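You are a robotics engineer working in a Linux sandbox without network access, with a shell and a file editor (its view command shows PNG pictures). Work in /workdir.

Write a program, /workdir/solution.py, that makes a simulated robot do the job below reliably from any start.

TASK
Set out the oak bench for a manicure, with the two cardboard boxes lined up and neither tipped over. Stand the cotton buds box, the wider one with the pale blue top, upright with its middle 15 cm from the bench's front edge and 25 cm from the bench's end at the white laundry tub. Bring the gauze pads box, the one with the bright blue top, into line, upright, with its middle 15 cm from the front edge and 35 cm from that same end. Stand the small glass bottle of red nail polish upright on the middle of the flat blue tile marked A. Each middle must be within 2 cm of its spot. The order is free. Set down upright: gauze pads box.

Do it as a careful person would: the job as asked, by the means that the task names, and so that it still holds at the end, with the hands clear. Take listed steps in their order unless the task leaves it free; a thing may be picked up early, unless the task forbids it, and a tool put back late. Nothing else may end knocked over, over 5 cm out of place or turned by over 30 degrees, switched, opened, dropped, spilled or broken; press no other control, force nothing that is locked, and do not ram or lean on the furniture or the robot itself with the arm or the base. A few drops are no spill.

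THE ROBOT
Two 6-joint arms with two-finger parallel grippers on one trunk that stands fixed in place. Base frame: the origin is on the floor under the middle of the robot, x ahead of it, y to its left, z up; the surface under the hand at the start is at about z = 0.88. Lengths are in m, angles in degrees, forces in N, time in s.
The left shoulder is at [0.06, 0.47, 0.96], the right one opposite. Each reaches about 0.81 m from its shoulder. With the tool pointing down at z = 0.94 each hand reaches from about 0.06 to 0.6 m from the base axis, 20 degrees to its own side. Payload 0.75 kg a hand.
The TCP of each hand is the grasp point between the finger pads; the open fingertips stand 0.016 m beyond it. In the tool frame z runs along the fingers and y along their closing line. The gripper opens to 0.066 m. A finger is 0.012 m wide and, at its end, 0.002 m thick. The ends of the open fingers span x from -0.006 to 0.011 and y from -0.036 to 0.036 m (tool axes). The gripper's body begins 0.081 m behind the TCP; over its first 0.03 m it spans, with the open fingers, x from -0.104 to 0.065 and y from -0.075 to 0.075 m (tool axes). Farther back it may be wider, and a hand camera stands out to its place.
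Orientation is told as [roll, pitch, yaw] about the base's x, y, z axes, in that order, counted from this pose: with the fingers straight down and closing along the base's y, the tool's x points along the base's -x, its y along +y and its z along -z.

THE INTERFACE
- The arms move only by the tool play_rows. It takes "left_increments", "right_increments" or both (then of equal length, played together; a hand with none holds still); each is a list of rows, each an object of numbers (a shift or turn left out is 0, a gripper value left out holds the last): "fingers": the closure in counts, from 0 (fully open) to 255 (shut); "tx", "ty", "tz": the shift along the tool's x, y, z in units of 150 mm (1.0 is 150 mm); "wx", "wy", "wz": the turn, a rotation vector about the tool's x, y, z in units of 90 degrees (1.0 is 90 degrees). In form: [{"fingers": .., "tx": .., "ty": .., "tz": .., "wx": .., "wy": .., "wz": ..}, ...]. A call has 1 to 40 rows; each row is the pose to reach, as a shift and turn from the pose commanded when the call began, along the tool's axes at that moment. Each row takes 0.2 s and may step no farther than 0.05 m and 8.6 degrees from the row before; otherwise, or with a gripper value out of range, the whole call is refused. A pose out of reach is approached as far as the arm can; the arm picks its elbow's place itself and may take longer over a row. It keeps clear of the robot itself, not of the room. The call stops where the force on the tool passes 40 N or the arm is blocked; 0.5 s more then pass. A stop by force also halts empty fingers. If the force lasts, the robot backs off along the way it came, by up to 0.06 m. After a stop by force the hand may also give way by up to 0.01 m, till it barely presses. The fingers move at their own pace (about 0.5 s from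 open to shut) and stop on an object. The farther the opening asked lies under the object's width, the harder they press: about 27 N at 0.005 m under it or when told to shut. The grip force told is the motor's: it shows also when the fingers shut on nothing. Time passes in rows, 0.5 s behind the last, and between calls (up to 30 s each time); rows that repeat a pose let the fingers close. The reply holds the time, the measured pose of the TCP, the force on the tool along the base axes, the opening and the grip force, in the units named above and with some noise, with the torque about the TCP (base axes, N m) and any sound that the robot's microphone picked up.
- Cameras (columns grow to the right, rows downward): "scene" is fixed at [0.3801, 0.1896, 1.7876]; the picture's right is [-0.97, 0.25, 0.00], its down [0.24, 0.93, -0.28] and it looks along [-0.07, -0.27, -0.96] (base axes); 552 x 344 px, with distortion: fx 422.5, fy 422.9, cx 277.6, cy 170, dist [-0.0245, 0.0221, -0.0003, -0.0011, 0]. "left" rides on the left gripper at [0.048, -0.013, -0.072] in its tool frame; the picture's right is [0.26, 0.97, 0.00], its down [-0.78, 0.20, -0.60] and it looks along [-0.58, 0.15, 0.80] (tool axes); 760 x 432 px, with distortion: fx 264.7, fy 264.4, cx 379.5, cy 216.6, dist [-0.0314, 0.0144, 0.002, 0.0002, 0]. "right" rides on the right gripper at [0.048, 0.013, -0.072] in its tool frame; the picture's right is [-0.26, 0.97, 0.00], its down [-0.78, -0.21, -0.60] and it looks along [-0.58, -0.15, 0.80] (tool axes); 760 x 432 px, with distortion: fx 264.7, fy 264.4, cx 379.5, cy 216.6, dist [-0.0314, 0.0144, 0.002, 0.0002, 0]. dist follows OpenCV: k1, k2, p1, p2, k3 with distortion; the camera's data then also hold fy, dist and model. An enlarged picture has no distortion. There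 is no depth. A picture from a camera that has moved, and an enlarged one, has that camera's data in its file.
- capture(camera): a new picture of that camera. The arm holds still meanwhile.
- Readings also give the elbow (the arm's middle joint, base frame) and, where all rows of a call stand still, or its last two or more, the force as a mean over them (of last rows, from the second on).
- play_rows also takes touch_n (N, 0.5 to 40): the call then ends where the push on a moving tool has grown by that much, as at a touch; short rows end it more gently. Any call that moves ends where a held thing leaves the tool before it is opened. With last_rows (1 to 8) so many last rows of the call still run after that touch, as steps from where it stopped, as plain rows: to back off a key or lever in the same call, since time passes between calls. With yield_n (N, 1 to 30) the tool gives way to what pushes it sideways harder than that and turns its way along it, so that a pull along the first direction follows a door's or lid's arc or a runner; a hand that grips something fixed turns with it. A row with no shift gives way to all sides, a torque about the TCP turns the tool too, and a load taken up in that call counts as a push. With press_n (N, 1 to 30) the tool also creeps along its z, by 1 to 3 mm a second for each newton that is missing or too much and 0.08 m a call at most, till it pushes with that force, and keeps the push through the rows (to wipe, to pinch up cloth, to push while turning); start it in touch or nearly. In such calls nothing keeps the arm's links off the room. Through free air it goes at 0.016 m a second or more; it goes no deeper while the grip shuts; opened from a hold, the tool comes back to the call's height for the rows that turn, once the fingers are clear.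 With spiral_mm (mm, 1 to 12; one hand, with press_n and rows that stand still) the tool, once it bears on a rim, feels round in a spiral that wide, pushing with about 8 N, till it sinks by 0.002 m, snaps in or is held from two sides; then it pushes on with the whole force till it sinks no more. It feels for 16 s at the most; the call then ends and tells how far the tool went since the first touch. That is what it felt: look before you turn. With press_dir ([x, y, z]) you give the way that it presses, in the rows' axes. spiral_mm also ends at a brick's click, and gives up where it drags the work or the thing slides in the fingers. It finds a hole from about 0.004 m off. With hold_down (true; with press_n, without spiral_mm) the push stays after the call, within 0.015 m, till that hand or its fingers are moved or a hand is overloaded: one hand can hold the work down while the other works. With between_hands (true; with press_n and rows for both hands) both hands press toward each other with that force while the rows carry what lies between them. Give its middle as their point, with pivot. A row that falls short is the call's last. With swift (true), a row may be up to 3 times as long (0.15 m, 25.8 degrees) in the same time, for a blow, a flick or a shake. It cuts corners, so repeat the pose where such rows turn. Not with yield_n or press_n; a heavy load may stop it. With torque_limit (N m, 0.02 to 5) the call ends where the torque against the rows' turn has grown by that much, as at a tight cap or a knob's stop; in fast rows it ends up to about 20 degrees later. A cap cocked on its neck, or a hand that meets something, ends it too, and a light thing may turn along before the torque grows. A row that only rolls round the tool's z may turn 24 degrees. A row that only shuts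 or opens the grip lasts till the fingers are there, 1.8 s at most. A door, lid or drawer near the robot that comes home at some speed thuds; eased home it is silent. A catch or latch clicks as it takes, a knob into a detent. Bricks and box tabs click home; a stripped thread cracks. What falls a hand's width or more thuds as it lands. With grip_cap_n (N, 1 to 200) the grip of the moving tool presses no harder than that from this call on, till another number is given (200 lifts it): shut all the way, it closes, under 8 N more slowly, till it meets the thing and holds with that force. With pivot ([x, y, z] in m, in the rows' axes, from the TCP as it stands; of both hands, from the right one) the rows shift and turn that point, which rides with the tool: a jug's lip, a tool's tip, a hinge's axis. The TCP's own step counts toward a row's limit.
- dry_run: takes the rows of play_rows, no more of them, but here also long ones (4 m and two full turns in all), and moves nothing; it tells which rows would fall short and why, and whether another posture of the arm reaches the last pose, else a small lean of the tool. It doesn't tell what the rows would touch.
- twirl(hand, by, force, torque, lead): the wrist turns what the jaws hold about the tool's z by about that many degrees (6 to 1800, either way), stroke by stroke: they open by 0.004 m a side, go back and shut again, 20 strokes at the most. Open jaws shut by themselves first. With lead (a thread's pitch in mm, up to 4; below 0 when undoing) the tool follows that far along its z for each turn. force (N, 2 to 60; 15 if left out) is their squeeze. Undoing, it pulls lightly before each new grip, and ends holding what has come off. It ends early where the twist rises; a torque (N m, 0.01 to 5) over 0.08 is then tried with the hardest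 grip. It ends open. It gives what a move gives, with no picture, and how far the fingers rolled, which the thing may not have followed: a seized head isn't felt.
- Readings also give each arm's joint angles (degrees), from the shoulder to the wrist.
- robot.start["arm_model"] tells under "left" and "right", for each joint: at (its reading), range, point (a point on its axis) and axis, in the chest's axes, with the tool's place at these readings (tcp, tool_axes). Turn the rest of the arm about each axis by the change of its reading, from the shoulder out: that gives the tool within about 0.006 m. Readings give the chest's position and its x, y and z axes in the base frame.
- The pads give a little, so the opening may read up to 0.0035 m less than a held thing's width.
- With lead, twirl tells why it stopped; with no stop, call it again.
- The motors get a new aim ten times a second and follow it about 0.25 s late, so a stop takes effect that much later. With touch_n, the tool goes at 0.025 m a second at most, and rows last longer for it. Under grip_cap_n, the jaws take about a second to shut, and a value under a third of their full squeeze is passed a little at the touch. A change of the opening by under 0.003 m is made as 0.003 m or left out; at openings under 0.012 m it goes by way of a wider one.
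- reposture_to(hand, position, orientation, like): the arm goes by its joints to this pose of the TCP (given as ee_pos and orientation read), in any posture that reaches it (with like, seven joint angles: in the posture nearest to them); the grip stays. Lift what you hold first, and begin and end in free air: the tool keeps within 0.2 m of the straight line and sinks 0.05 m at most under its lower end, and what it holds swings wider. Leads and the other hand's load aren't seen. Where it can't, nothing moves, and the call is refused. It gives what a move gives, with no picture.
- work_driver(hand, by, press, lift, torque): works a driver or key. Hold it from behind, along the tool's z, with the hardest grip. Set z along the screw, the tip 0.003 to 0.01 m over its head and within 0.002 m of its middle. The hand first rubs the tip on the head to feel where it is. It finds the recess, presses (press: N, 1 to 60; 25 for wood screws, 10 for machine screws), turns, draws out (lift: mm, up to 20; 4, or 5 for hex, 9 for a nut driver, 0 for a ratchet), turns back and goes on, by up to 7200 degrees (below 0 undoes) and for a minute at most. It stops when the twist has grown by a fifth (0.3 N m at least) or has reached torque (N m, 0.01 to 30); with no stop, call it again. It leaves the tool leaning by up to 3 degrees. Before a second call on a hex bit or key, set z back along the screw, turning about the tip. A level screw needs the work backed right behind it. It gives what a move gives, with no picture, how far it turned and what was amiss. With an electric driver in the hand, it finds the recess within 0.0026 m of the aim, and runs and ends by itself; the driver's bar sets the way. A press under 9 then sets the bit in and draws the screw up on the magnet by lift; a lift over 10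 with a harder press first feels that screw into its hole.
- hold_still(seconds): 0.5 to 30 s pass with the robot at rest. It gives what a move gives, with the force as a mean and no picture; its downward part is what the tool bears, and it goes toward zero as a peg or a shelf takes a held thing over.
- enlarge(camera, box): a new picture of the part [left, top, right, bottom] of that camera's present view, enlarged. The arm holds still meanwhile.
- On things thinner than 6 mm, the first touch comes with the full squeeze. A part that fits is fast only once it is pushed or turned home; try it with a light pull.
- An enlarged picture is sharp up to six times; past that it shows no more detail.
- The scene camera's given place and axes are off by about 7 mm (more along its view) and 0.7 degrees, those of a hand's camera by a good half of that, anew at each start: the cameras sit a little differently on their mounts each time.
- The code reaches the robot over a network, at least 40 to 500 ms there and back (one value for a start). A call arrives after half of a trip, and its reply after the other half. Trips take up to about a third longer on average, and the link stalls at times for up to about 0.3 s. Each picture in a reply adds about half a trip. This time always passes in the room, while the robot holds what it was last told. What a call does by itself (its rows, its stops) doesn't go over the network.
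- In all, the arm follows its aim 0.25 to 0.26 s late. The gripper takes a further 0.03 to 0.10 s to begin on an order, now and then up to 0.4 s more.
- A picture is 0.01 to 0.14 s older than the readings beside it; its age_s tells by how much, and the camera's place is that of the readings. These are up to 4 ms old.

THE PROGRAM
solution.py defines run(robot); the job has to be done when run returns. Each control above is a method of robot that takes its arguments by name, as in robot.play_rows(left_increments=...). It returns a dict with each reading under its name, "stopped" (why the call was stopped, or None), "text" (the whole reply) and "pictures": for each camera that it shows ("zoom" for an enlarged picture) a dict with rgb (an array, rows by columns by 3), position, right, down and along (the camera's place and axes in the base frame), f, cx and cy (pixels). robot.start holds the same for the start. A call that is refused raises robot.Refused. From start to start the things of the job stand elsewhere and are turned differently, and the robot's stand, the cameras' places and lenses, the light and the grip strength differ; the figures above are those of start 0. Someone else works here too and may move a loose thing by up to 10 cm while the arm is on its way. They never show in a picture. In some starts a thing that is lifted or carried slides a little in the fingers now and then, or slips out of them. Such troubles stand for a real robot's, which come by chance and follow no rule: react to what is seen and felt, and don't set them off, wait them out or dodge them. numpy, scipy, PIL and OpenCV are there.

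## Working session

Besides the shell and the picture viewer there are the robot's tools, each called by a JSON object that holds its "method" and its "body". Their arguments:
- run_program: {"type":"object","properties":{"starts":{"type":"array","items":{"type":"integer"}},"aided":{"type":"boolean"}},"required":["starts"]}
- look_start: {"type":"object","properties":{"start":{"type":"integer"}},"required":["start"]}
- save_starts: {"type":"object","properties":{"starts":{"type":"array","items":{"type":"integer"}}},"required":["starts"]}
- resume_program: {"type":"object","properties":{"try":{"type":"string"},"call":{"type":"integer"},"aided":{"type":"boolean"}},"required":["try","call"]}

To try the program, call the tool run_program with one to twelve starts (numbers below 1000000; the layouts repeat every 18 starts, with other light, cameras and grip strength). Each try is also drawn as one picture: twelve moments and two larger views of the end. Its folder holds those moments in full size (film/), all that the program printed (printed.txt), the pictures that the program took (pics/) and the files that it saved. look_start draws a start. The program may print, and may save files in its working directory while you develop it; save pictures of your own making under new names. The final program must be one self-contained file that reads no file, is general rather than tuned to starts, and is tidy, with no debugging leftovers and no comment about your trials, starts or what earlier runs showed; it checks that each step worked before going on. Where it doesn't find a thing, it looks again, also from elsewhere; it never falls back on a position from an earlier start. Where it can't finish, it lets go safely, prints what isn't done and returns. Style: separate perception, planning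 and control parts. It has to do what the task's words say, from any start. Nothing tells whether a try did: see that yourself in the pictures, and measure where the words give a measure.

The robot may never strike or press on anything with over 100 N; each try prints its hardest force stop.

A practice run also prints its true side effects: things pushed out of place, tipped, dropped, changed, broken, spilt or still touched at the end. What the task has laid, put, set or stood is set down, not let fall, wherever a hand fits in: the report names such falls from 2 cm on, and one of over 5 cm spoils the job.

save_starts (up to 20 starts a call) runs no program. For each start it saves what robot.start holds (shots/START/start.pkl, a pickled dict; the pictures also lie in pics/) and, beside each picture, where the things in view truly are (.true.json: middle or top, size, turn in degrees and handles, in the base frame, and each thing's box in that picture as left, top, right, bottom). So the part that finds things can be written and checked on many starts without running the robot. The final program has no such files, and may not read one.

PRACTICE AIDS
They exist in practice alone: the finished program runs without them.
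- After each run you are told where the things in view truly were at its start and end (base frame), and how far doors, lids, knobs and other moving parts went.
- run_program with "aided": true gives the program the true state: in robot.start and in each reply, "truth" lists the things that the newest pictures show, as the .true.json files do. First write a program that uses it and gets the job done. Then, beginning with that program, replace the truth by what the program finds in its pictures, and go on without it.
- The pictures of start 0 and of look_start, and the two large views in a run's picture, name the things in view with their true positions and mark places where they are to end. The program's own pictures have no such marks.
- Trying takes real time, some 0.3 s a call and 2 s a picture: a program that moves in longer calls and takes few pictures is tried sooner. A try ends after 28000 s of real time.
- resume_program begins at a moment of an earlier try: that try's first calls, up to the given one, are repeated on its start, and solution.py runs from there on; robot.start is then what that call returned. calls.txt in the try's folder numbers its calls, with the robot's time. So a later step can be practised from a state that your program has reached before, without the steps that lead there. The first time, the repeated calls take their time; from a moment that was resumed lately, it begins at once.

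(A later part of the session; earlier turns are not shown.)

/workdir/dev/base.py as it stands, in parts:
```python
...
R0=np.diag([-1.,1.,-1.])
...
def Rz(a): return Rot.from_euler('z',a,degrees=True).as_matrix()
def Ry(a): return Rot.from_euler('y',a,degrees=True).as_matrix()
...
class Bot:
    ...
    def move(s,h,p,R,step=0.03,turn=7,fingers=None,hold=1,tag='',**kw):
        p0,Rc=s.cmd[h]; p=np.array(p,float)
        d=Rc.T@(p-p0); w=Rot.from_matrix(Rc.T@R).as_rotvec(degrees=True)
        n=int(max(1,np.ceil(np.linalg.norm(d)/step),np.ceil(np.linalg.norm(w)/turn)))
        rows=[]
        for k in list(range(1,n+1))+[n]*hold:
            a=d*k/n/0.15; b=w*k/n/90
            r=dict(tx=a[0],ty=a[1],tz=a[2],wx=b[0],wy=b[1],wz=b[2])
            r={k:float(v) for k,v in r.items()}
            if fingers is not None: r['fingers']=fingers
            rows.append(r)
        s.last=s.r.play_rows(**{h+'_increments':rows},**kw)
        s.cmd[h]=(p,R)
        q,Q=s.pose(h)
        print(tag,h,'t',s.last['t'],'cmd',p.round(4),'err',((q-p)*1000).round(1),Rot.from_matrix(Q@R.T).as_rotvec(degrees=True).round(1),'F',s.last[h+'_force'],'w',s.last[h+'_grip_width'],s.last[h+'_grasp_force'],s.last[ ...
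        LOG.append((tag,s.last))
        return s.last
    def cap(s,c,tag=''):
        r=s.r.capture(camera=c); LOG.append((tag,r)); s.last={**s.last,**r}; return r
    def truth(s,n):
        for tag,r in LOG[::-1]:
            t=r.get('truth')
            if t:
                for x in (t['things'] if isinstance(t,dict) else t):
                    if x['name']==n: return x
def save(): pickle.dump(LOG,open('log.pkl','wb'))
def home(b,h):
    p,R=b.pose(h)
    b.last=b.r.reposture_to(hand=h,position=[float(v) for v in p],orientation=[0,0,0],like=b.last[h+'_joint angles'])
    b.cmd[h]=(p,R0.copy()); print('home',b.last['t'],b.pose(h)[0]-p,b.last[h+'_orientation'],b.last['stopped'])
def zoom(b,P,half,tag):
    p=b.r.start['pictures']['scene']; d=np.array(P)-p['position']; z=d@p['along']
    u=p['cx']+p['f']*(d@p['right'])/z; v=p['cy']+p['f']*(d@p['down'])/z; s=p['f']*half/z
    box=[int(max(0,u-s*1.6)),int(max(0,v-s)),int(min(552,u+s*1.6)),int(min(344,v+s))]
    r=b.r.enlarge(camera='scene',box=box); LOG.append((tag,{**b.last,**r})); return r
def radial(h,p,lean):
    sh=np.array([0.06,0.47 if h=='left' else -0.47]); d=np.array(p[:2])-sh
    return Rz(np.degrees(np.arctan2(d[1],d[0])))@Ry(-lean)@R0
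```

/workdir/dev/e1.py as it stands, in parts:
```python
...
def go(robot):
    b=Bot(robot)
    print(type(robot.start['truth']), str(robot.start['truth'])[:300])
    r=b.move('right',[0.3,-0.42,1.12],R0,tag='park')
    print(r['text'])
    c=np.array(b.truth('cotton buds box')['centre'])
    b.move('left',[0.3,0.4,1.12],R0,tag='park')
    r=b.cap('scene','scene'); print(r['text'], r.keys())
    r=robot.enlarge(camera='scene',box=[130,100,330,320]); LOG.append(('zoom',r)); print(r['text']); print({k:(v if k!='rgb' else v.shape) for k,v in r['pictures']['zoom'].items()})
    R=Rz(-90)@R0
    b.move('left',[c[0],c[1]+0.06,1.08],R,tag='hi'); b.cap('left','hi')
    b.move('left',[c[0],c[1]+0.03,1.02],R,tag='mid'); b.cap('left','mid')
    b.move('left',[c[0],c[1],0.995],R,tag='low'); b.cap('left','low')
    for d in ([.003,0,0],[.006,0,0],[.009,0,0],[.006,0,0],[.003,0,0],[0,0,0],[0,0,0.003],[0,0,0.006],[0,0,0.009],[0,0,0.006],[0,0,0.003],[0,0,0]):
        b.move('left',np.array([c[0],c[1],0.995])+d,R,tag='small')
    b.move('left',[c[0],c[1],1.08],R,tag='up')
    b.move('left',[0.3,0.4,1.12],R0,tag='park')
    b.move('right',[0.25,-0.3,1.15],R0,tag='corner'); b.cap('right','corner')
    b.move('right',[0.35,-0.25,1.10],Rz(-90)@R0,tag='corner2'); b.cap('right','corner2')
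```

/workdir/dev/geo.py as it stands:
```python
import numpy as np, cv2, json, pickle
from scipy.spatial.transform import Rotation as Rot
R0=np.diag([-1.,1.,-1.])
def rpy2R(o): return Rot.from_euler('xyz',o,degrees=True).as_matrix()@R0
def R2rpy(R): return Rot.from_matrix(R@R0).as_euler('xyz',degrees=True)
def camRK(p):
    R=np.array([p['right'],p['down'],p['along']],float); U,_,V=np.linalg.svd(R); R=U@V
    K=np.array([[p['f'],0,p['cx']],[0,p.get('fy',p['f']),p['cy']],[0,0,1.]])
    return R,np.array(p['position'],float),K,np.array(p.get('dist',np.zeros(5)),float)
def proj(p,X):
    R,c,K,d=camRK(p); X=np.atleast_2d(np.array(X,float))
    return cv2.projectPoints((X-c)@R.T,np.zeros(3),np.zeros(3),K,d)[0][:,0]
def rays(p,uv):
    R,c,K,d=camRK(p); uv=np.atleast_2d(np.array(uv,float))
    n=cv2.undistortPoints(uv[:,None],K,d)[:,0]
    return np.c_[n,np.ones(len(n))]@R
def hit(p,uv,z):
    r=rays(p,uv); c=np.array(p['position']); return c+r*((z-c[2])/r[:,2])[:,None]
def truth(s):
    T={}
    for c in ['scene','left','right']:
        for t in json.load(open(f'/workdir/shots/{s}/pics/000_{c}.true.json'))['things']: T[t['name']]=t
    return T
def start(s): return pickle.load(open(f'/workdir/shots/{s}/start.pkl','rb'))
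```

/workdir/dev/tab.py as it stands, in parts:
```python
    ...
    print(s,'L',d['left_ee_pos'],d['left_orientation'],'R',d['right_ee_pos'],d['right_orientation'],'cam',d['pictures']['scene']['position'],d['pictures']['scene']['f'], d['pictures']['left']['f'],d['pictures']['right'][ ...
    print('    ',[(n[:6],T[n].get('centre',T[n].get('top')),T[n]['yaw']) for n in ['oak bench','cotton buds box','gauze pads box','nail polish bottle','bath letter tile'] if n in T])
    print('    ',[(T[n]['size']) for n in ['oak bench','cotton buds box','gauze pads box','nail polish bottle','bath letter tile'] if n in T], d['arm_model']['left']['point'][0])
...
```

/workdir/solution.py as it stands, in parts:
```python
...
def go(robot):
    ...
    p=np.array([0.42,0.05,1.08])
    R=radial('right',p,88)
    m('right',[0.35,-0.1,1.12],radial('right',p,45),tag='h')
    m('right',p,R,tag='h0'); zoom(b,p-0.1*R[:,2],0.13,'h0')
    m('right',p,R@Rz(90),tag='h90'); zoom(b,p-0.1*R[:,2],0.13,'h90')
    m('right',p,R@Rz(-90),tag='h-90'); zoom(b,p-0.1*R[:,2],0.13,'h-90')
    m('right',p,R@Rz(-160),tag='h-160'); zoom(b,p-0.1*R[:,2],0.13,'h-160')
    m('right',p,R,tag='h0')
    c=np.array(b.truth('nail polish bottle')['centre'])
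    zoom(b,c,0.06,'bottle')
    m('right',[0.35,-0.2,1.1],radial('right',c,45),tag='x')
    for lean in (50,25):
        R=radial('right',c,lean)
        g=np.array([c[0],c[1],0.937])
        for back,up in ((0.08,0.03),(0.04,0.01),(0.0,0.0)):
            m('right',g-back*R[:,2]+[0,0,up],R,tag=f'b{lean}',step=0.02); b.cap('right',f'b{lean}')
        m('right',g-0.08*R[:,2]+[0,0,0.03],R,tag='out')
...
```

View /workdir/dev/t.png

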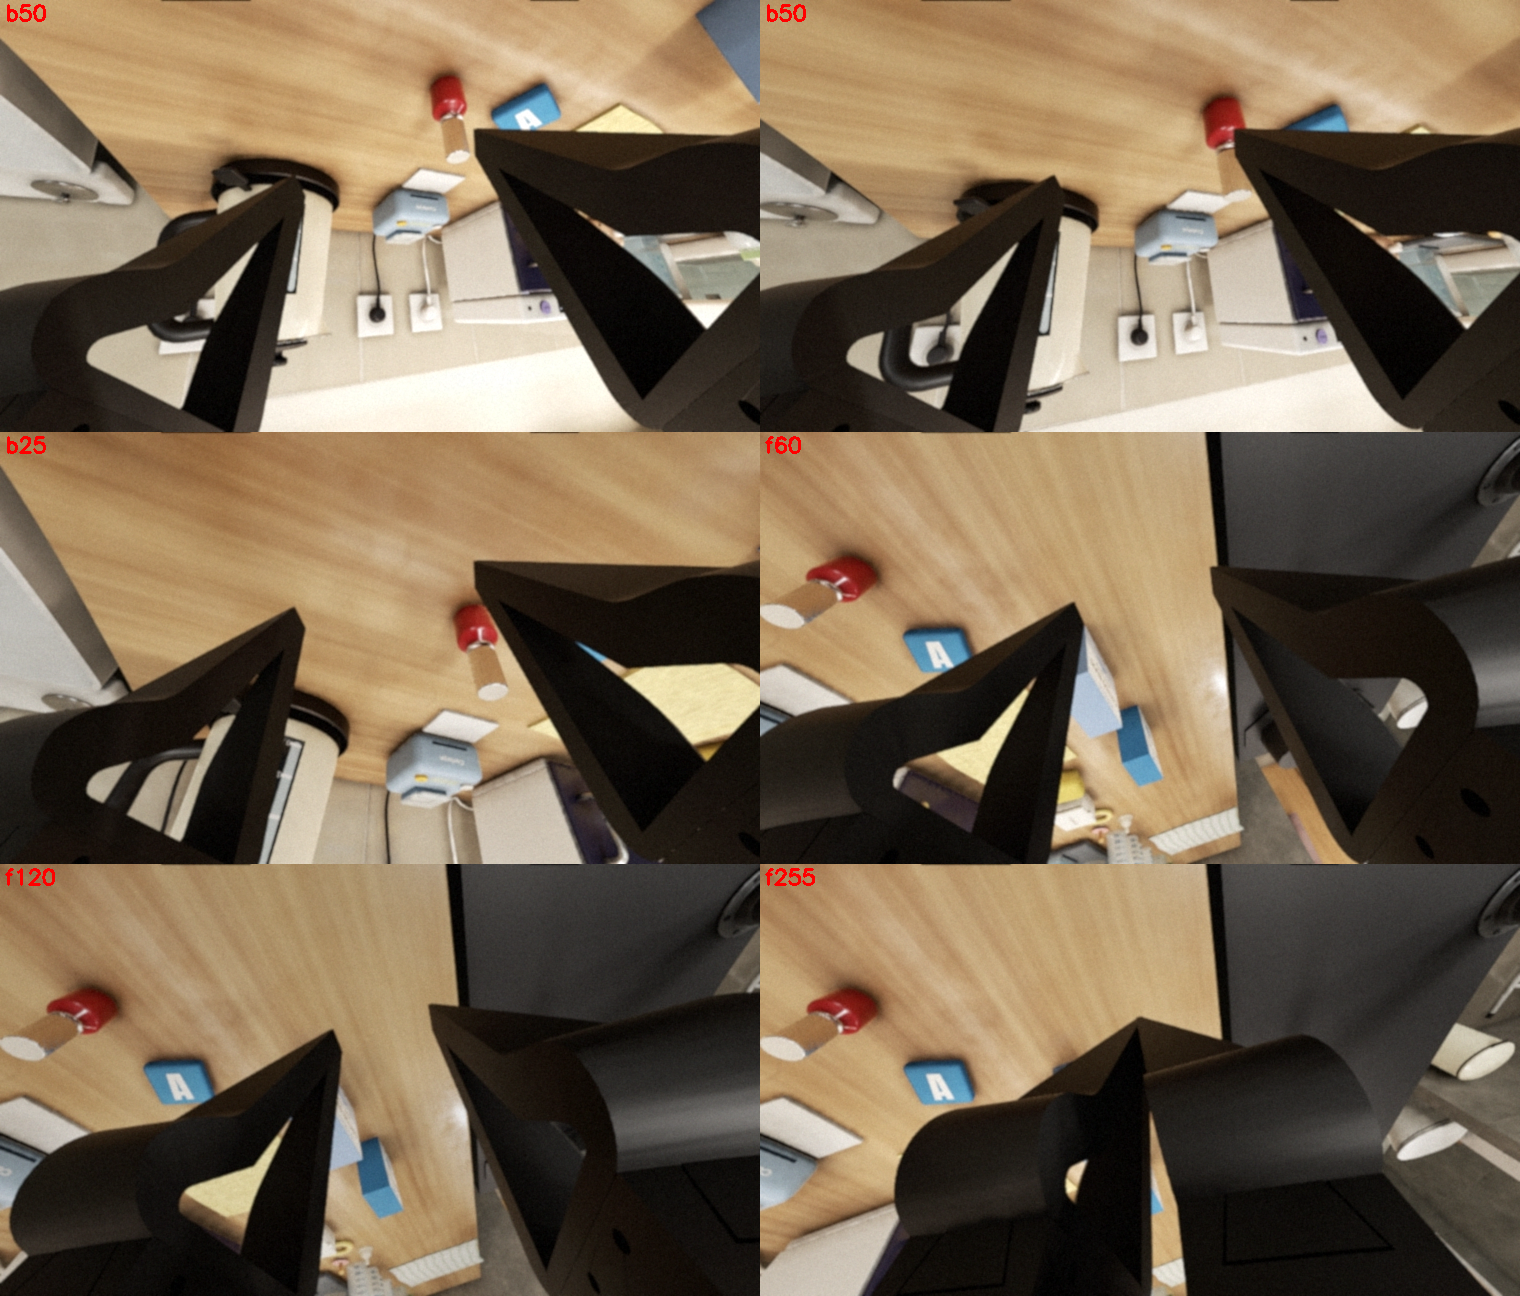

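```bash
cd /workdir
python3 - <<'E'
import sys; sys.path.insert(0,'dev')
from geo import *
k=8
def f(c): c=np.array(c,float); return "(%3d,%3d,%3d) u%5.2f v%5.2f"%(*c,np.log((c[0]+k)/(c[1]+k)),np.log((c[2]+k)/(c[1]+k)))
for s in range(0,36):
    d=start(s); p=d['pictures']['scene']; T=truth(s); im=p['rgb'].astype(float)
    def patch(P,r):
        u=proj(p,P)[0].astype(int); return im[max(0,u[1]-r):u[1]+r+1,max(0,u[0]-r):u[0]+r+1].reshape(-1,3)
    def best(P,r,key,q=0.85):
        a=patch(P,r); o=np.argsort(key(a)); return a[o[int(len(o)*q)]]
    bl=lambda a:(a[:,2]-a[:,0])
    X=np.array([[x,y,.88] for x in np.arange(.28,.46,.02) for y in np.arange(-.3,.3,.02)]); uv=proj(p,X).astype(int); uv=uv[(uv[:,0]>0)&(uv[:,0]<552)&(uv[:,1]>0)&(uv[:,1]<344)]
    w=im[uv[:,1],uv[:,0]]; w=w[w[:,0]-w[:,2]>30]
    c=np.array(T['cotton buds box']['centre'])+[0,0,.04]; g=np.array(T['gauze pads box']['centre'])+[0,0,.04]; b=np.array(T['nail polish bottle']['centre'])
    print(s,'W',f(np.median(w,0)),'C',f(best(c,9,bl)),'G',f(best(g,9,bl)),'B',f(best(b,12,lambda a:np.log((a[:,0]+k)/(a[:,1]+k)),0.96)))
E
```

```text
0 W (191,162,113) u 0.16 v-0.34 C (178,196,216) u-0.09 v 0.09 G ( 96,163,197) u-0.50 v 0.18 B (139, 51, 45) u 0.91 v-0.11
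1 W (206,167,115) u 0.20 v-0.35 C (190,200,208) u-0.05 v 0.04 G (108,166,193) u-0.41 v 0.14 B (139, 33, 27) u 1.28 v-0.16
2 W (214,175,120) u 0.19 v-0.36 C (200,212,222) u-0.06 v 0.04 G (109,175,203) u-0.45 v 0.14 B (156, 61, 44) u 0.87 v-0.28
3 W (190,154,110) u 0.20 v-0.32 C (177,183,192) u-0.03 v 0.05 G ( 77,128,153) u-0.47 v 0.17 B (150, 60, 47) u 0.84 v-0.21
4 W (181,146, 99) u 0.20 v-0.36 C (167,178,190) u-0.06 v 0.06 G ( 88,137,164) u-0.41 v 0.17 B (142, 54, 48) u 0.88 v-0.10
5 W (155,128, 89) u 0.18 v-0.34 C (140,153,164) u-0.08 v 0.07 G ( 60,106,132) u-0.52 v 0.21 B ( 99, 34, 23) u 0.94 v-0.30
6 W (204,170,120) u 0.17 v-0.33 C (176,186,194) u-0.05 v 0.04 G (106,166,190) u-0.42 v 0.13 B (129, 44, 37) u 0.97 v-0.14
7 W (198,168,121) u 0.16 v-0.31 C (181,196,208) u-0.08 v 0.06 G ( 78,136,165) u-0.52 v 0.18 B (111, 38, 20) u 0.95 v-0.50
8 W (203,173,122) u 0.15 v-0.33 C (186,198,207) u-0.06 v 0.04 G (113,173,196) u-0.40 v 0.12 B (150, 72, 64) u 0.68 v-0.11
9 W (219,189,140) u 0.14 v-0.29 C (202,223,241) u-0.10 v 0.08 G (117,186,222) u-0.44 v 0.17 B (153, 44, 31) u 1.13 v-0.29
10 W (201,174,127) u 0.14 v-0.30 C (182,201,214) u-0.10 v 0.06 G (106,167,199) u-0.43 v 0.17 B (140, 40, 31) u 1.13 v-0.21
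11 W (201,170,123) u 0.16 v-0.31 C (183,197,210) u-0.07 v 0.06 G ( 77,131,159) u-0.49 v 0.18 B (161, 58, 51) u 0.94 v-0.11
12 W (186,151,102) u 0.20 v-0.37 C (176,191,201) u-0.08 v 0.05 G ( 90,151,177) u-0.48 v 0.15 B (145, 61, 48) u 0.80 v-0.21
13 W (164,134, 95) u 0.19 v-0.32 C (133,147,159) u-0.09 v 0.07 G ( 76,132,157) u-0.51 v 0.16 B (125, 50, 35) u 0.83 v-0.30
14 W (205,169,119) u 0.19 v-0.33 C (189,200,213) u-0.05 v 0.06 G (105,165,194) u-0.43 v 0.15 B (135, 49, 30) u 0.92 v-0.41
15 W (201,173,125) u 0.14 v-0.31 C (188,207,224) u-0.09 v 0.08 G ( 88,151,185) u-0.50 v 0.19 B (153, 66, 52) u 0.78 v-0.21
16 W (203,168,113) u 0.18 v-0.37 C (184,196,201) u-0.06 v 0.02 G (104,164,184) u-0.43 v 0.11 B (117, 49, 23) u 0.79 v-0.61
17 W (211,180,131) u 0.15 v-0.30 C (189,205,216) u-0.08 v 0.05 G (111,171,199) u-0.41 v 0.15 B (150, 48, 30) u 1.04 v-0.39
18 W (178,152,108) u 0.15 v-0.32 C (164,180,194) u-0.09 v 0.07 G ( 84,138,166) u-0.46 v 0.18 B (105, 44, 26) u 0.78 v-0.42
19 W (173,147,103) u 0.16 v-0.33 C (155,172,184) u-0.10 v 0.06 G ( 82,141,168) u-0.50 v 0.17 B ( 91, 28, 22) u 1.01 v-0.18
20 W (196,156,108) u 0.22 v-0.35 C (186,201,214) u-0.07 v 0.06 G (101,166,195) u-0.47 v 0.15 B (160, 59, 52) u 0.92 v-0.11
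21 W (200,169,122) u 0.16 v-0.31 C (186,203,219) u-0.08 v 0.07 G ( 90,152,187) u-0.49 v 0.20 B (157, 47, 40) u 1.10 v-0.14
22 W (246,206,145) u 0.17 v-0.34 C (230,247,254) u-0.07 v 0.03 G (119,194,230) u-0.46 v 0.16 B (194, 77, 60) u 0.87 v-0.22
23 W (188,151,106) u 0.21 v-0.33 C (175,178,183) u-0.02 v 0.03 G (104,155,175) u-0.38 v 0.12 B (134, 39, 34) u 1.11 v-0.11
24 W (215,183,132) u 0.15 v-0.31 C (186,204,218) u-0.09 v 0.06 G (108,178,210) u-0.47 v 0.16 B (165, 48, 42) u 1.13 v-0.11
25 W (207,168,114) u 0.20 v-0.37 C (188,202,211) u-0.07 v 0.04 G (112,178,203) u-0.44 v 0.13 B (158, 55, 36) u 0.97 v-0.36
26 W (198,161,111) u 0.20 v-0.35 C (189,208,221) u-0.09 v 0.06 G (112,177,207) u-0.43 v 0.15 B (130, 65, 47) u 0.64 v-0.28
27 W (216,179,117) u 0.18 v-0.40 C (205,216,214) u-0.05 v-0.01 G (108,171,189) u-0.43 v 0.10 B (142, 54, 24) u 0.88 v-0.66
28 W (199,159,111) u 0.22 v-0.34 C (182,187,195) u-0.03 v 0.04 G ( 90,144,169) u-0.44 v 0.15 B (141, 48, 35) u 0.98 v-0.26
29 W (186,160,117) u 0.14 v-0.30 C (172,186,198) u-0.07 v 0.06 G ( 98,154,178) u-0.42 v 0.14 B (125, 46, 32) u 0.90 v-0.30
30 W (216,177,123) u 0.19 v-0.35 C (175,196,206) u-0.11 v 0.05 G (103,166,198) u-0.45 v 0.17 B (170, 64, 46) u 0.91 v-0.29
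31 W (201,163,114) u 0.20 v-0.34 C (168,176,185) u-0.04 v 0.05 G (104,164,187) u-0.43 v 0.13 B (143, 43, 32) u 1.09 v-0.24
32 W (221,182,129) u 0.19 v-0.33 C (206,225,241) u-0.09 v 0.07 G ( 96,164,204) u-0.50 v 0.21 B (156, 66, 47) u 0.80 v-0.30
33 W (220,193,142) u 0.13 v-0.29 C (204,223,240) u-0.09 v 0.07 G (108,181,213) u-0.49 v 0.16 B (160, 59, 41) u 0.92 v-0.31
34 W (180,163,125) u 0.09 v-0.25 C (147,170,191) u-0.14 v 0.11 G ( 77,140,174) u-0.55 v 0.21 B (129, 45, 32) u 0.95 v-0.28
35 W (196,156,106) u 0.22 v-0.36 C (183,196,207) u-0.07 v 0.05 G ( 79,133,159) u-0.48 v 0.17 B (155, 54, 46) u 0.97 v-0.14
```

```bash
cd /workdir; cat > dev/e3.py <<'E'
CM=[]
def run(robot):
    try: go(robot)
    finally: save(); pickle.dump(CM,open('cm.pkl','wb'))
def tool(hd,lean): return Rz(hd)@Ry(-lean)@R0
def go(robot):
    b=Bot(robot)
    mv=b.move
    def m(h,p,R,**k):
        r=mv(h,p,R,**k); CM.append((h,np.array(p),R,r[h+'_joint angles'],r[h+'_ee_pos'],r[h+'_orientation'],r[h+'_force'],k))
        if any('reach' in k for k in r) or r['stopped']: print(r['text'][-400:]); raise SystemExit
        return r
    home(b,'left'); home(b,'right')
    m('left',[0.3,0.5,1.12],R0,tag='park')
    m('right',[0.28,-0.42,1.12],R0,tag='park'); b.cap('right','park'); b.cap('scene','scene')
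    c=np.array(b.truth('nail polish bottle')['centre']); t=np.array(b.truth('bath letter tile')['centre'])
    cb=np.array(b.truth('cotton buds box')['centre']); gb=np.array(b.truth('gauze pads box')['centre'])
    zoom(b,(c+t)/2,0.10,'bottle'); zoom(b,(cb+gb)/2,0.14,'boxes')
    for lean in (45,25):
        R=radial('right',c,lean)
        g=np.array([c[0],c[1],0.937])
        for back,up in ((0.08,0.03),(0.04,0.01),(0.0,0.0)):
            m('right',g-back*R[:,2]+[0,0,up],R,tag=f'b{lean}',step=0.02); b.cap('right',f'b{lean}')
        m('right',g-0.08*R[:,2]+[0,0,0.03],R,tag='out')
    R=tool(90,20)
    p=np.array([0.35,-0.15,1.02])
    m('right',p,R,tag='line'); b.cap('right','line')
    for d in [(0,-.03,0)]*3+[(0,.03,0)]*4+[(0,0,.004)]*4+[(0,0,-.004)]*6+[(0,0,.01)]+[(-.004,0,0)]*4+[(.004,0,0)]*4:
        p=p+d; m('right',p,R,tag='line',step=0.01)
    b.cap('right','line')
    m('right',[0.28,-0.42,1.12],R0,tag='park')
    for c in (gb,cb):
        R=tool(-90,20); g=np.array([c[0],c[1],0.945])
        for back in (0.12,0.06):
            m('left',g-back*R[:,2],R,tag='box',step=0.02); b.cap('left','box')
        m('left',g-0.12*R[:,2],R,tag='box',step=0.02)
E
cat dev/base.py dev/e3.py > solution.py
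```

```text
(no output)
```

{"method": "run_program", "body": {"starts": [5,22,27], "aided": true}}

```text
start 5: the program ran to its end; ended at 73 s after 62 calls; force stops 0; side effects: none; picture: runs/006_start5/film.png
truly, at the start (base frame, m): cotton buds box middle [0.393, 0.027, 0.92], turned -90.0 degrees; oak bench top [0.55, 0.45, 0.88], turned -90.0 degrees; gauze pads box middle [0.378, 0.188, 0.922], turned -90.0 degrees; nail polish bottle middle [0.528, -0.15, 0.915], turned -90.0 degrees; bath letter tile middle [0.522, -0.057, 0.887], turned 158.0 degrees; lid middle [0.528, -0.15, 0.937], turned -90.0 degrees; baby bib middle [0.572, 0.123, 0.881], its own corners [[0.48, 0.028, 0.881], [0.647, 0.017, 0.881], [0.66, 0.213, 0.881], [0.493, 0.224, 0.881]], 100% lying open; washing sponge middle [0.565, 0.28, 0.897]; tablet tin lid middle [0.575, 0.38, 0.919], turned to -0.0 degrees (shut 0.0, open 125.0)
truly, at the end (base frame, m): cotton buds box middle [0.393, 0.027, 0.92], turned -90.0 degrees; oak bench top [0.55, 0.45, 0.88], turned -90.0 degrees; gauze pads box middle [0.378, 0.188, 0.922], turned -90.0 degrees; nail polish bottle middle [0.528, -0.15, 0.915], turned -90.0 degrees; bath letter tile middle [0.522, -0.057, 0.887], turned 158.0 degrees; baby bib middle [0.572, 0.123, 0.881], its own corners [[0.48, 0.028, 0.881], [0.647, 0.017, 0.881], [0.66, 0.213, 0.881], [0.493, 0.224, 0.881]], 100% lying open; lid middle [0.528, -0.15, 0.937], turned -90.0 degrees; washing sponge middle [0.565, 0.28, 0.897]; ultraviolet sanitiser door middle [0.699, 0.208, 0.97], turned to 0.0 degrees (shut 0.0, open 110.0); label printer power button middle [0.732, -0.027, 0.936], slid to -0.0 (shut 0.0, open 0.002); tablet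 tin lid middle [0.575, 0.38, 0.919], turned to -0.0 degrees (shut 0.0, open 125.0); tablet tin middle [0.575, 0.38, 0.897], turned -94.0 degrees; label printer middle [0.738, -0.06, 0.911], turned -90.0 degrees; label tape cover middle [0.782, -0.06, 0.946], turned to -0.0 degrees (shut 0.0, open 105.0); label tape roll middle [0.79, -0.06, 0.938], turned -90.0 degrees; ultraviolet sanitiser middle [0.795, 0.21, 0.987], turned -90.0 degrees
truly, parts that move: tablet tin lid turns from 0 (shut) to 125 (open) degrees: -0 at the start, -0 to -0 on the way, -0 at the end; ultraviolet sanitiser door turns from 0 (shut) to 110 (open) degrees: 0 at the start, 0 to 0 on the way, 0 at the end; kettle switch turns from 0 (shut) to 14 (open) degrees: 0 at the start, 0 to 0 on the way, 0 at the end; label printer power button slides from 0 (shut) to 2 (open) mm: -0 at the start, -0 to -0 on the way, -0 at the end; label tape cover turns from 0 (shut) to 105 (open) degrees: -0 at the start, -0 to -0 on the way, -0 at the end; label printer print button slides from 0 (shut) to 2 (open) mm: -0 at the start, -0 to -0 on the way, -0 at the end; kettle lid turns from 0 (shut) to 82 (open) degrees: -0 at the start, -0 to -0 on the way, -0 at the end; bottle warmer dial turns from -60 (shut) to 60 (open) degrees: -60 at the start, -60 to -60 on the way, -60 at the end
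.0, 15.0, 69.0, -49.5]
line right t 48.9 cmd [ 0.346 -0.12   1.022] err [ 0.6 -0.5 -9.5] [-0.9  0.9 -0.1] F [3.0, 2.7, 1.7] w 0.066 0.0 None [] [44.5, 9.6, 0.0, 88.9, 15.0, 69.0, -49.1]
line right t 49.9 cmd [ 0.342 -0.12   1.022] err [  1.2   0.  -12.4] [-1.2  1.1 -0.1] F [11.0, 9.2, 4.2] w 0.066 0.0 None [] [44.9, 9.6, 0.0, 89.4, 14.9, 68.9, -48.7]
line right t 50.9 cmd [ 0.338 -0.12   1.022] err [  1.8   0.2 -16.7] [-1.6  1.4 -0.1] F [13.5, 11.9, 3.6] w 0.066 0.0 None [] [45.3, 9.6, 0.0, 90.2, 14.8, 68.5, -48.5]
line right t 51.9 cmd [ 0.334 -0.12   1.022] err [  1.3   0.  -16. ] [-1.6  1.4 -0.1] F [12.8, 11.7, 3.0] w 0.066 0.0 None [] [45.7, 9.0, 0.0, 90.9, 14.7, 68.4, -48.0]
line right t 52.9 cmd [ 0.338 -0.12   1.022] err [ -2.3  -0.2 -15.7] [-1.6  1.4 -0.1] F [-5.3, -2.9, -7.0] w 0.066 0.1 None [] [45.6, 8.9, 0.0, 90.9, 14.7, 68.3, -48.1]
line right t 53.9 cmd [ 0.342 -0.12   1.022] err [ -2.1  -0.8 -12.2] [-1.2  0.9 -0.2] F [-7.1, -6.3, -6.2] w 0.066 0.0 None [] [45.2, 8.9, 0.0, 90.3, 14.7, 68.4, -48.5]
line right t 54.9 cmd [ 0.346 -0.12   1.022] err [-1.8 -2.  -8.4] [-0.9  0.6 -0.2] F [-11.1, -8.5, -6.0] w 0.066 0.1 None [] [44.7, 8.9, 0.0, 89.6, 14.8, 68.8, -48.9]
line right t 55.9 cmd [ 0.35  -0.12   1.022] err [-2.1 -2.  -7.3] [-0.8  0.5 -0.1] F [-11.7, -10.3, -7.0] w 0.066 0.0 None [] [44.3, 9.3, 0.0, 88.9, 14.8, 69.1, -49.3]
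park right t 59.7 cmd [ 0.28 -0.42  1.12] err [ 1.3  1.9 -8.8] [-0.2  1.6  0.2] F [0.9, 2.4, -8.8] w 0.066 0.2 None [] [13.0, -23.0, 0.0, 103.1, 0.2, 101.6, 12.8]
box left t 63.5 cmd [0.378  0.229  1.0578] err [-2.2  3.8 -5.7] [0.6 0.7 0.4] F [-10.7, 6.4, -4.8] w 0.066 0.1 None [] [28.2, 0.3, 0.0, 93.4, 17.7, 77.9, -63.8]
box left t 65.1 cmd [0.378  0.2085 1.0014] err [-0.5  2.3 -1. ] [0.2 0.1 0.2] F [0.5, 0.5, 5.6] w 0.066 0.2 None [] [31.1, 3.6, 0.0, 99.3, 18.3, 67.6, -64.4]
box left t 66.7 cmd [0.378  0.229  1.0578] err [  0.   -0.2 -18.6] [ 1.   2.1 -0.1] F [1.5, -1.4, -7.6] w 0.066 0.1 None [] [28.5, 2.3, 0.0, 93.3, 18.0, 77.5, -64.2]
box left t 69.3 cmd [0.393  0.068  1.0578] err [-0.2  1.4 -7.8] [0.6 0.7 0.1] F [-13.9, 14.7, -7.4] w 0.066 0.1 None [] [44.9, 23.5, 0.0, 61.2, 14.1, 81.9, -45.3]
box left t 70.9 cmd [0.393  0.0475 1.0014] err [ 0.   1.5 -2.9] [0.4 0.4 0.3] F [1.4, -0.7, 5.4] w 0.066 0.2 None [] [46.7, 26.5, 0.0, 66.4, 14.1, 73.3, -45.5]
box left t 72.5 cmd [0.393  0.068  1.0578] err [ -0.4  -3.2 -28.4] [ 2.2  2.3 -0.3] F [2.1, -2.6, -7.5] w 0.066 0.0 None [] [45.3, 25.9, 0.0, 61.1, 14.1, 82.0, -45.2]

start 22: the program ran to its end; ended at 68 s after 62 calls; force stops 0; side effects: none; picture: runs/006_start22/film.png
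truly, at the start (base frame, m): cotton buds box middle [0.41, 0.045, 0.92], turned -90.0 degrees; oak bench top [0.55, 0.45, 0.88], turned -90.0 degrees; gauze pads box middle [0.39, 0.184, 0.922], turned -90.0 degrees; nail polish bottle middle [0.529, -0.15, 0.915], turned -90.0 degrees; bath letter tile middle [0.607, -0.041, 0.887], turned 160.0 degrees; lid middle [0.529, -0.15, 0.937], turned -90.0 degrees; baby bib middle [0.572, 0.123, 0.881], its own corners [[0.48, 0.028, 0.881], [0.647, 0.017, 0.881], [0.661, 0.213, 0.881], [0.493, 0.224, 0.881]], 100% lying open; washing sponge middle [0.565, 0.28, 0.897]; ultraviolet sanitiser start button middle [0.704, 0.148, 1.073], slid to -0.0 (shut 0.0, open 0.002); tablet tin lid middle [0.575, 0.38, 0.919], turned to -0.0 degrees (shut 0.0, open 125.0); ultraviolet sanitiser door middle [0.699, 0.208, 0.97], turned to 0.0 degrees (shut 0.0, open 110.0); tablet tin middle [0.575, 0.38, 0.897], turned -94.0 degrees; label printer power button middle [0.732, -0.027, 0.936], slid to -0.0 (shut 0.0, open 0.002); kettle switch middle [0.683, -0.328, 0.918], turned to 0.0 degrees (shut 0.0, open 14.0)
truly, at the end (base frame, m): cotton buds box middle [0.41, 0.045, 0.92], turned -90.0 degrees; gauze pads box middle [0.39, 0.184, 0.922], turned -90.0 degrees; nail polish bottle middle [0.529, -0.15, 0.915], turned -90.0 degrees; bath letter tile middle [0.607, -0.041, 0.887], turned 160.0 degrees; baby bib middle [0.572, 0.123, 0.881], its own corners [[0.48, 0.028, 0.881], [0.647, 0.017, 0.881], [0.661, 0.213, 0.881], [0.493, 0.224, 0.881]], 100% lying open; lid middle [0.529, -0.15, 0.937], turned -90.0 degrees; washing sponge middle [0.565, 0.28, 0.897]; ultraviolet sanitiser start button middle [0.704, 0.148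, 1.073], slid to -0.0 (shut 0.0, open 0.002); ultraviolet sanitiser door middle [0.699, 0.208, 0.97], turned to 0.0 degrees (shut 0.0, open 110.0); label printer power button middle [0.732, -0.027, 0.936], slid to -0.0 (shut 0.0, open 0.002); tablet tin lid middle [0.575, 0.38, 0.919], turned to -0.0 degrees (shut 0.0, open 125.0); tablet tin middle [0.575, 0.38, 0.897], turned -94.0 degrees; label printer print button middle [0.732, -0.093, 0.936], slid to -0.0 (shut 0.0, open 0.002); label printer middle [0.738, -0.06, 0.911], turned -90.0 degrees; label tape cover middle [0.782, -0.06, 0.946], turned to -0.0 degrees (shut 0.0, open 105.0); ultraviolet sanitiser middle [0.795, 0.21, 0.987], turned -90.0 degrees
truly, parts that move: ultraviolet sanitiser start button slides from 0 (shut) to 2 (open) mm: -0 at the start, -0 to -0 on the way, -0 at the end; tablet tin lid turns from 0 (shut) to 125 (open) degrees: -0 at the start, -0 to -0 on the way, -0 at the end; ultraviolet sanitiser door turns from 0 (shut) to 110 (open) degrees: 0 at the start, 0 to 0 on the way, 0 at the end; label printer power button slides from 0 (shut) to 2 (open) mm: -0 at the start, -0 to -0 on the way, -0 at the end; kettle switch turns from 0 (shut) to 14 (open) degrees: 0 at the start, 0 to 0 on the way, 0 at the end; label printer print button slides from 0 (shut) to 2 (open) mm: -0 at the start, -0 to -0 on the way, -0 at the end; kettle lid turns from 0 (shut) to 82 (open) degrees: -0 at the start, -0 to -0 on the way, -0 at the end; label tape cover turns from 0 (shut) to 105 (open) degrees: -0 at the start, -0 to -0 on the way, -0 at the end
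, -49.6]
line right t 46.2 cmd [ 0.346 -0.12   1.022] err [ 1.9  0.4 -7.5] [-0.9  0.6  0.1] F [6.3, 5.2, 6.1] w 0.0659 0.0 None [] [44.5, 9.8, 0.0, 88.4, 14.9, 69.3, -49.3]
line right t 47.1 cmd [ 0.342 -0.12   1.022] err [  2.   -0.6 -12.4] [-1.4  1.2  0.1] F [10.0, 8.6, 4.5] w 0.0659 0.0 None [] [44.8, 9.7, 0.0, 89.2, 14.9, 69.3, -49.0]
line right t 48.1 cmd [ 0.338 -0.12   1.022] err [  1.5   0.6 -15.7] [-1.8  1.5  0.1] F [12.5, 11.9, 4.1] w 0.0659 0.1 None [] [45.3, 9.7, 0.0, 89.9, 14.7, 69.0, -48.5]
line right t 49.1 cmd [ 0.334 -0.12   1.022] err [  1.8   0.6 -16.4] [-1.9  1.6  0.1] F [13.1, 11.4, 3.1] w 0.0659 0.1 None [] [45.8, 9.3, 0.0, 90.5, 14.6, 68.8, -48.0]
line right t 50.0 cmd [ 0.338 -0.12   1.022] err [ -0.7  -0.7 -16.2] [-1.9  1.5  0. ] F [3.7, 4.9, -0.6] w 0.0659 0.0 None [] [45.5, 9.3, 0.0, 90.5, 14.6, 68.8, -48.3]
line right t 51.0 cmd [ 0.342 -0.12   1.022] err [ -1.7  -1.5 -14.6] [-1.7  1.2  0. ] F [-4.4, -4.2, -5.1] w 0.0659 0.0 None [] [45.1, 9.3, 0.0, 90.2, 14.6, 68.8, -48.6]
line right t 51.9 cmd [ 0.346 -0.12   1.022] err [-1.9 -0.7 -8.6] [-1.2  0.7  0. ] F [-9.0, -6.6, -6.5] w 0.0659 0.1 None [] [44.8, 9.3, 0.0, 89.2, 14.6, 69.1, -48.8]
line right t 52.9 cmd [ 0.35  -0.12   1.022] err [-2.3 -0.9 -4.9] [-0.8  0.3  0. ] F [-10.4, -9.6, -6.7] w 0.0659 0.0 None [] [44.5, 9.3, 0.0, 88.4, 14.7, 69.4, -49.2]
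park right t 56.5 cmd [ 0.28 -0.42  1.12] err [ 2.6  1.6 -7.7] [-0.4  1.7  0. ] F [1.2, 2.1, -8.4] w 0.0659 0.0 None [] [13.0, -22.7, 0.0, 102.7, 0.0, 101.8, 12.9]
box left t 60.3 cmd [0.39   0.225  1.0578] err [-2.7  1.5 -5.2] [0.8 0.7 0.3] F [-13.1, 6.6, -7.2] w 0.0659 0.1 None [] [28.4, 2.9, 0.0, 90.0, 17.4, 78.7, -63.5]
box left t 61.7 cmd [0.39   0.2045 1.0014] err [ 1.5 -0.   0.6] [0.3 0.1 0.3] F [3.2, -1.1, 6.6] w 0.0659 0.2 None [] [30.9, 6.4, 0.0, 95.4, 18.0, 68.8, -64.0]
box left t 63.2 cmd [0.39   0.225  1.0578] err [  0.7  -2.1 -19.7] [ 1.3  2.4 -0.1] F [0.2, -0.6, -10.0] w 0.0659 0.1 None [] [28.4, 5.1, 0.0, 89.9, 17.8, 78.4, -64.0]
box left t 65.5 cmd [0.41   0.086  1.0578] err [ 0.8  3.2 -7.7] [0.7 0.7 0.1] F [-17.2, 16.2, -10.7] w 0.0659 0.0 None [] [41.7, 23.5, 0.0, 61.3, 14.8, 82.8, -48.4]
box left t 67.0 cmd [0.41   0.0655 1.0014] err [ 2.2  1.1 -1.1] [0.3 0.3 0.4] F [3.3, -2.8, 7.0] w 0.0659 0.1 None [] [43.6, 26.6, 0.0, 65.9, 14.8, 74.3, -48.4]
box left t 68.4 cmd [0.41   0.086  1.0578] err [  1.2  -2.8 -28.8] [ 2.3  2.4 -0.1] F [0.6, -1.2, -8.7] w 0.0659 0.1 None [] [42.2, 26.1, 0.0, 60.9, 14.7, 82.9, -48.1]

start 27: the program ran to its end; ended at 78 s after 62 calls; force stops 0; side effects: none; picture: runs/006_start27/film.png
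truly, at the start (base frame, m): cotton buds box middle [0.392, -0.018, 0.92], turned -90.0 degrees; oak bench top [0.55, 0.4, 0.88], turned -90.0 degrees; gauze pads box middle [0.354, 0.107, 0.922], turned -90.0 degrees; nail polish bottle middle [0.51, -0.2, 0.915], turned -90.0 degrees; bath letter tile middle [0.586, -0.14, 0.887], turned -145.0 degrees; lid middle [0.51, -0.2, 0.937], turned -90.0 degrees; baby bib middle [0.572, 0.073, 0.881], its own corners [[0.48, -0.022, 0.881], [0.647, -0.033, 0.881], [0.66, 0.163, 0.881], [0.493, 0.174, 0.881]], 100% lying open; washing sponge middle [0.565, 0.23, 0.897]; tablet tin lid middle [0.575, 0.33, 0.919], turned to -0.0 degrees (shut 0.0, open 125.0); ultraviolet sanitiser start button middle [0.704, 0.098, 1.073], slid to -0.0 (shut 0.0, open 0.002); tablet tin middle [0.575, 0.33, 0.897], turned -94.0 degrees; ultraviolet sanitiser door middle [0.699, 0.158, 0.97], turned to 0.0 degrees (shut 0.0, open 110.0)
truly, at the end (base frame, m): cotton buds box middle [0.392, -0.018, 0.92], turned -90.0 degrees; oak bench top [0.55, 0.4, 0.88], turned -90.0 degrees; gauze pads box middle [0.354, 0.107, 0.922], turned -90.0 degrees; nail polish bottle middle [0.51, -0.2, 0.915], turned -90.0 degrees; bath letter tile middle [0.586, -0.14, 0.887], turned -145.0 degrees; baby bib middle [0.572, 0.073, 0.881], its own corners [[0.48, -0.022, 0.881], [0.647, -0.033, 0.881], [0.66, 0.163, 0.881], [0.493, 0.174, 0.881]], 100% lying open; lid middle [0.51, -0.2, 0.937], turned -90.0 degrees; washing sponge middle [0.565, 0.23, 0.897]; ultraviolet sanitiser start button middle [0.704, 0.098, 1.073], slid to -0.0 (shut 0.0, open 0.002); ultraviolet sanitiser door middle [0.699, 0.158, 0.97], turned to 0.0 degrees (shut 0.0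, open 110.0); label printer power button middle [0.732, -0.077, 0.936], slid to -0.0 (shut 0.0, open 0.002); tablet tin lid middle [0.575, 0.33, 0.919], turned to -0.0 degrees (shut 0.0, open 125.0); tablet tin middle [0.575, 0.33, 0.897], turned -94.0 degrees; label printer print button middle [0.732, -0.143, 0.936], slid to -0.0 (shut 0.0, open 0.002); label printer middle [0.738, -0.11, 0.911], turned -90.0 degrees; label tape cover middle [0.782, -0.11, 0.946], turned to -0.0 degrees (shut 0.0, open 105.0)
truly, parts that move: tablet tin lid turns from 0 (shut) to 125 (open) degrees: -0 at the start, -0 to -0 on the way, -0 at the end; ultraviolet sanitiser start button slides from 0 (shut) to 2 (open) mm: -0 at the start, -0 to -0 on the way, -0 at the end; ultraviolet sanitiser door turns from 0 (shut) to 110 (open) degrees: 0 at the start, 0 to 0 on the way, 0 at the end; kettle switch turns from 0 (shut) to 14 (open) degrees: 0 at the start, 0 to 0 on the way, 0 at the end; label printer print button slides from 0 (shut) to 2 (open) mm: -0 at the start, -0 to -0 on the way, -0 at the end; label printer power button slides from 0 (shut) to 2 (open) mm: -0 at the start, -0 to -0 on the way, -0 at the end; kettle lid turns from 0 (shut) to 82 (open) degrees: -0 at the start, -0 to -0 on the way, -0 at the end; label tape cover turns from 0 (shut) to 105 (open) degrees: -0 at the start, -0 to -0 on the way, -0 at the end
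, 15.2, 69.1, -49.8]
line right t 52.0 cmd [ 0.346 -0.12   1.022] err [ 1.5 -0.7 -9. ] [-0.7  0.8  0. ] F [7.0, 6.0, 4.7] w 0.066 0.1 None [] [44.3, 9.7, 0.0, 88.8, 15.2, 69.1, -49.5]
line right t 53.1 cmd [ 0.342 -0.12   1.022] err [  1.6  -0.1 -13.2] [-1.1  1.3  0.1] F [9.6, 8.2, 4.0] w 0.066 0.0 None [] [44.7, 9.7, 0.0, 89.5, 15.2, 68.9, -49.1]
line right t 54.1 cmd [ 0.338 -0.12   1.022] err [  1.7   0.5 -16.9] [-1.5  1.6  0.1] F [11.9, 11.4, 2.2] w 0.066 0.1 None [] [45.2, 9.6, 0.0, 90.2, 15.1, 68.6, -48.7]
line right t 55.2 cmd [ 0.334 -0.12   1.022] err [  1.8   1.  -17.3] [-1.5  1.6 -0. ] F [13.9, 11.2, 2.4] w 0.066 0.0 None [] [45.6, 9.3, 0.0, 90.8, 15.0, 68.3, -48.3]
line right t 56.3 cmd [ 0.338 -0.12   1.022] err [ -2.    0.9 -17.2] [-1.5  1.6 -0. ] F [1.1, 1.7, -3.9] w 0.066 0.1 None [] [45.6, 9.3, 0.0, 90.8, 15.0, 68.3, -48.3]
line right t 57.4 cmd [ 0.342 -0.12   1.022] err [ -1.1  -0.6 -13.9] [-1.2  1.1 -0. ] F [-5.4, -4.3, -6.2] w 0.066 0.0 None [] [45.1, 9.2, 0.0, 90.2, 15.0, 68.5, -48.8]
line right t 58.5 cmd [ 0.346 -0.12   1.022] err [ -1.8  -0.9 -10. ] [-0.9  0.9  0. ] F [-8.5, -5.9, -5.3] w 0.066 0.0 None [] [44.7, 9.2, 0.0, 89.5, 15.0, 68.8, -49.1]
line right t 59.5 cmd [ 0.35  -0.12   1.022] err [-1.8 -1.5 -5.6] [-0.5  0.4 -0.1] F [-12.3, -9.6, -4.8] w 0.066 0.0 None [] [44.3, 9.3, 0.0, 88.8, 15.0, 69.1, -49.5]
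park right t 63.5 cmd [ 0.28 -0.42  1.12] err [ 1.4  2.1 -8.9] [-0.3  1.7  0.4] F [1.3, 1.6, -7.9] w 0.066 0.2 None [] [13.2, -22.9, 0.0, 103.0, 0.1, 101.6, 12.8]
box left t 68.1 cmd [0.354  0.148  1.0578] err [-1.2  4.5 -6.2] [0.8 0.7 0.5] F [-10.3, 10.5, -3.6] w 0.066 0.1 None [] [40.6, 5.5, 0.0, 86.9, 15.3, 75.7, -51.1]
box left t 69.9 cmd [0.354  0.1275 1.0014] err [ 0.9  1.6 -0.4] [0.3 0.1 0.4] F [1.9, 0.6, 6.6] w 0.066 0.1 None [] [42.9, 9.4, 0.0, 91.6, 15.6, 66.1, -51.4]
box left t 71.6 cmd [0.354  0.148  1.0578] err [  0.4  -1.8 -22. ] [ 1.8  2.  -0.1] F [1.5, -1.9, -8.6] w 0.066 0.0 None [] [41.0, 7.9, 0.0, 86.6, 15.4, 75.4, -51.5]
box left t 73.9 cmd [0.392  0.023  1.0578] err [ 0.4  1.7 -8.1] [ 0.6  0.6 -0. ] F [-17.6, 19.9, -9.8] w 0.066 0.0 None [] [48.6, 32.3, 0.0, 46.8, 13.0, 86.5, -40.4]
box left t 75.7 cmd [0.392  0.0025 1.0014] err [ 0.8  1.3 -4.4] [0.5 0.5 0.3] F [1.5, -2.4, 6.2] w 0.066 0.1 None [] [50.1, 35.0, 0.0, 52.3, 12.9, 78.0, -40.6]
box left t 77.4 cmd [0.392  0.023  1.0578] err [  0.4  -2.7 -32.6] [ 2.6  2.1 -0.2] F [0.2, -1.2, -7.7] w 0.066 0.1 None [] [49.0, 34.9, 0.0, 46.8, 12.9, 86.5, -40.4]
```

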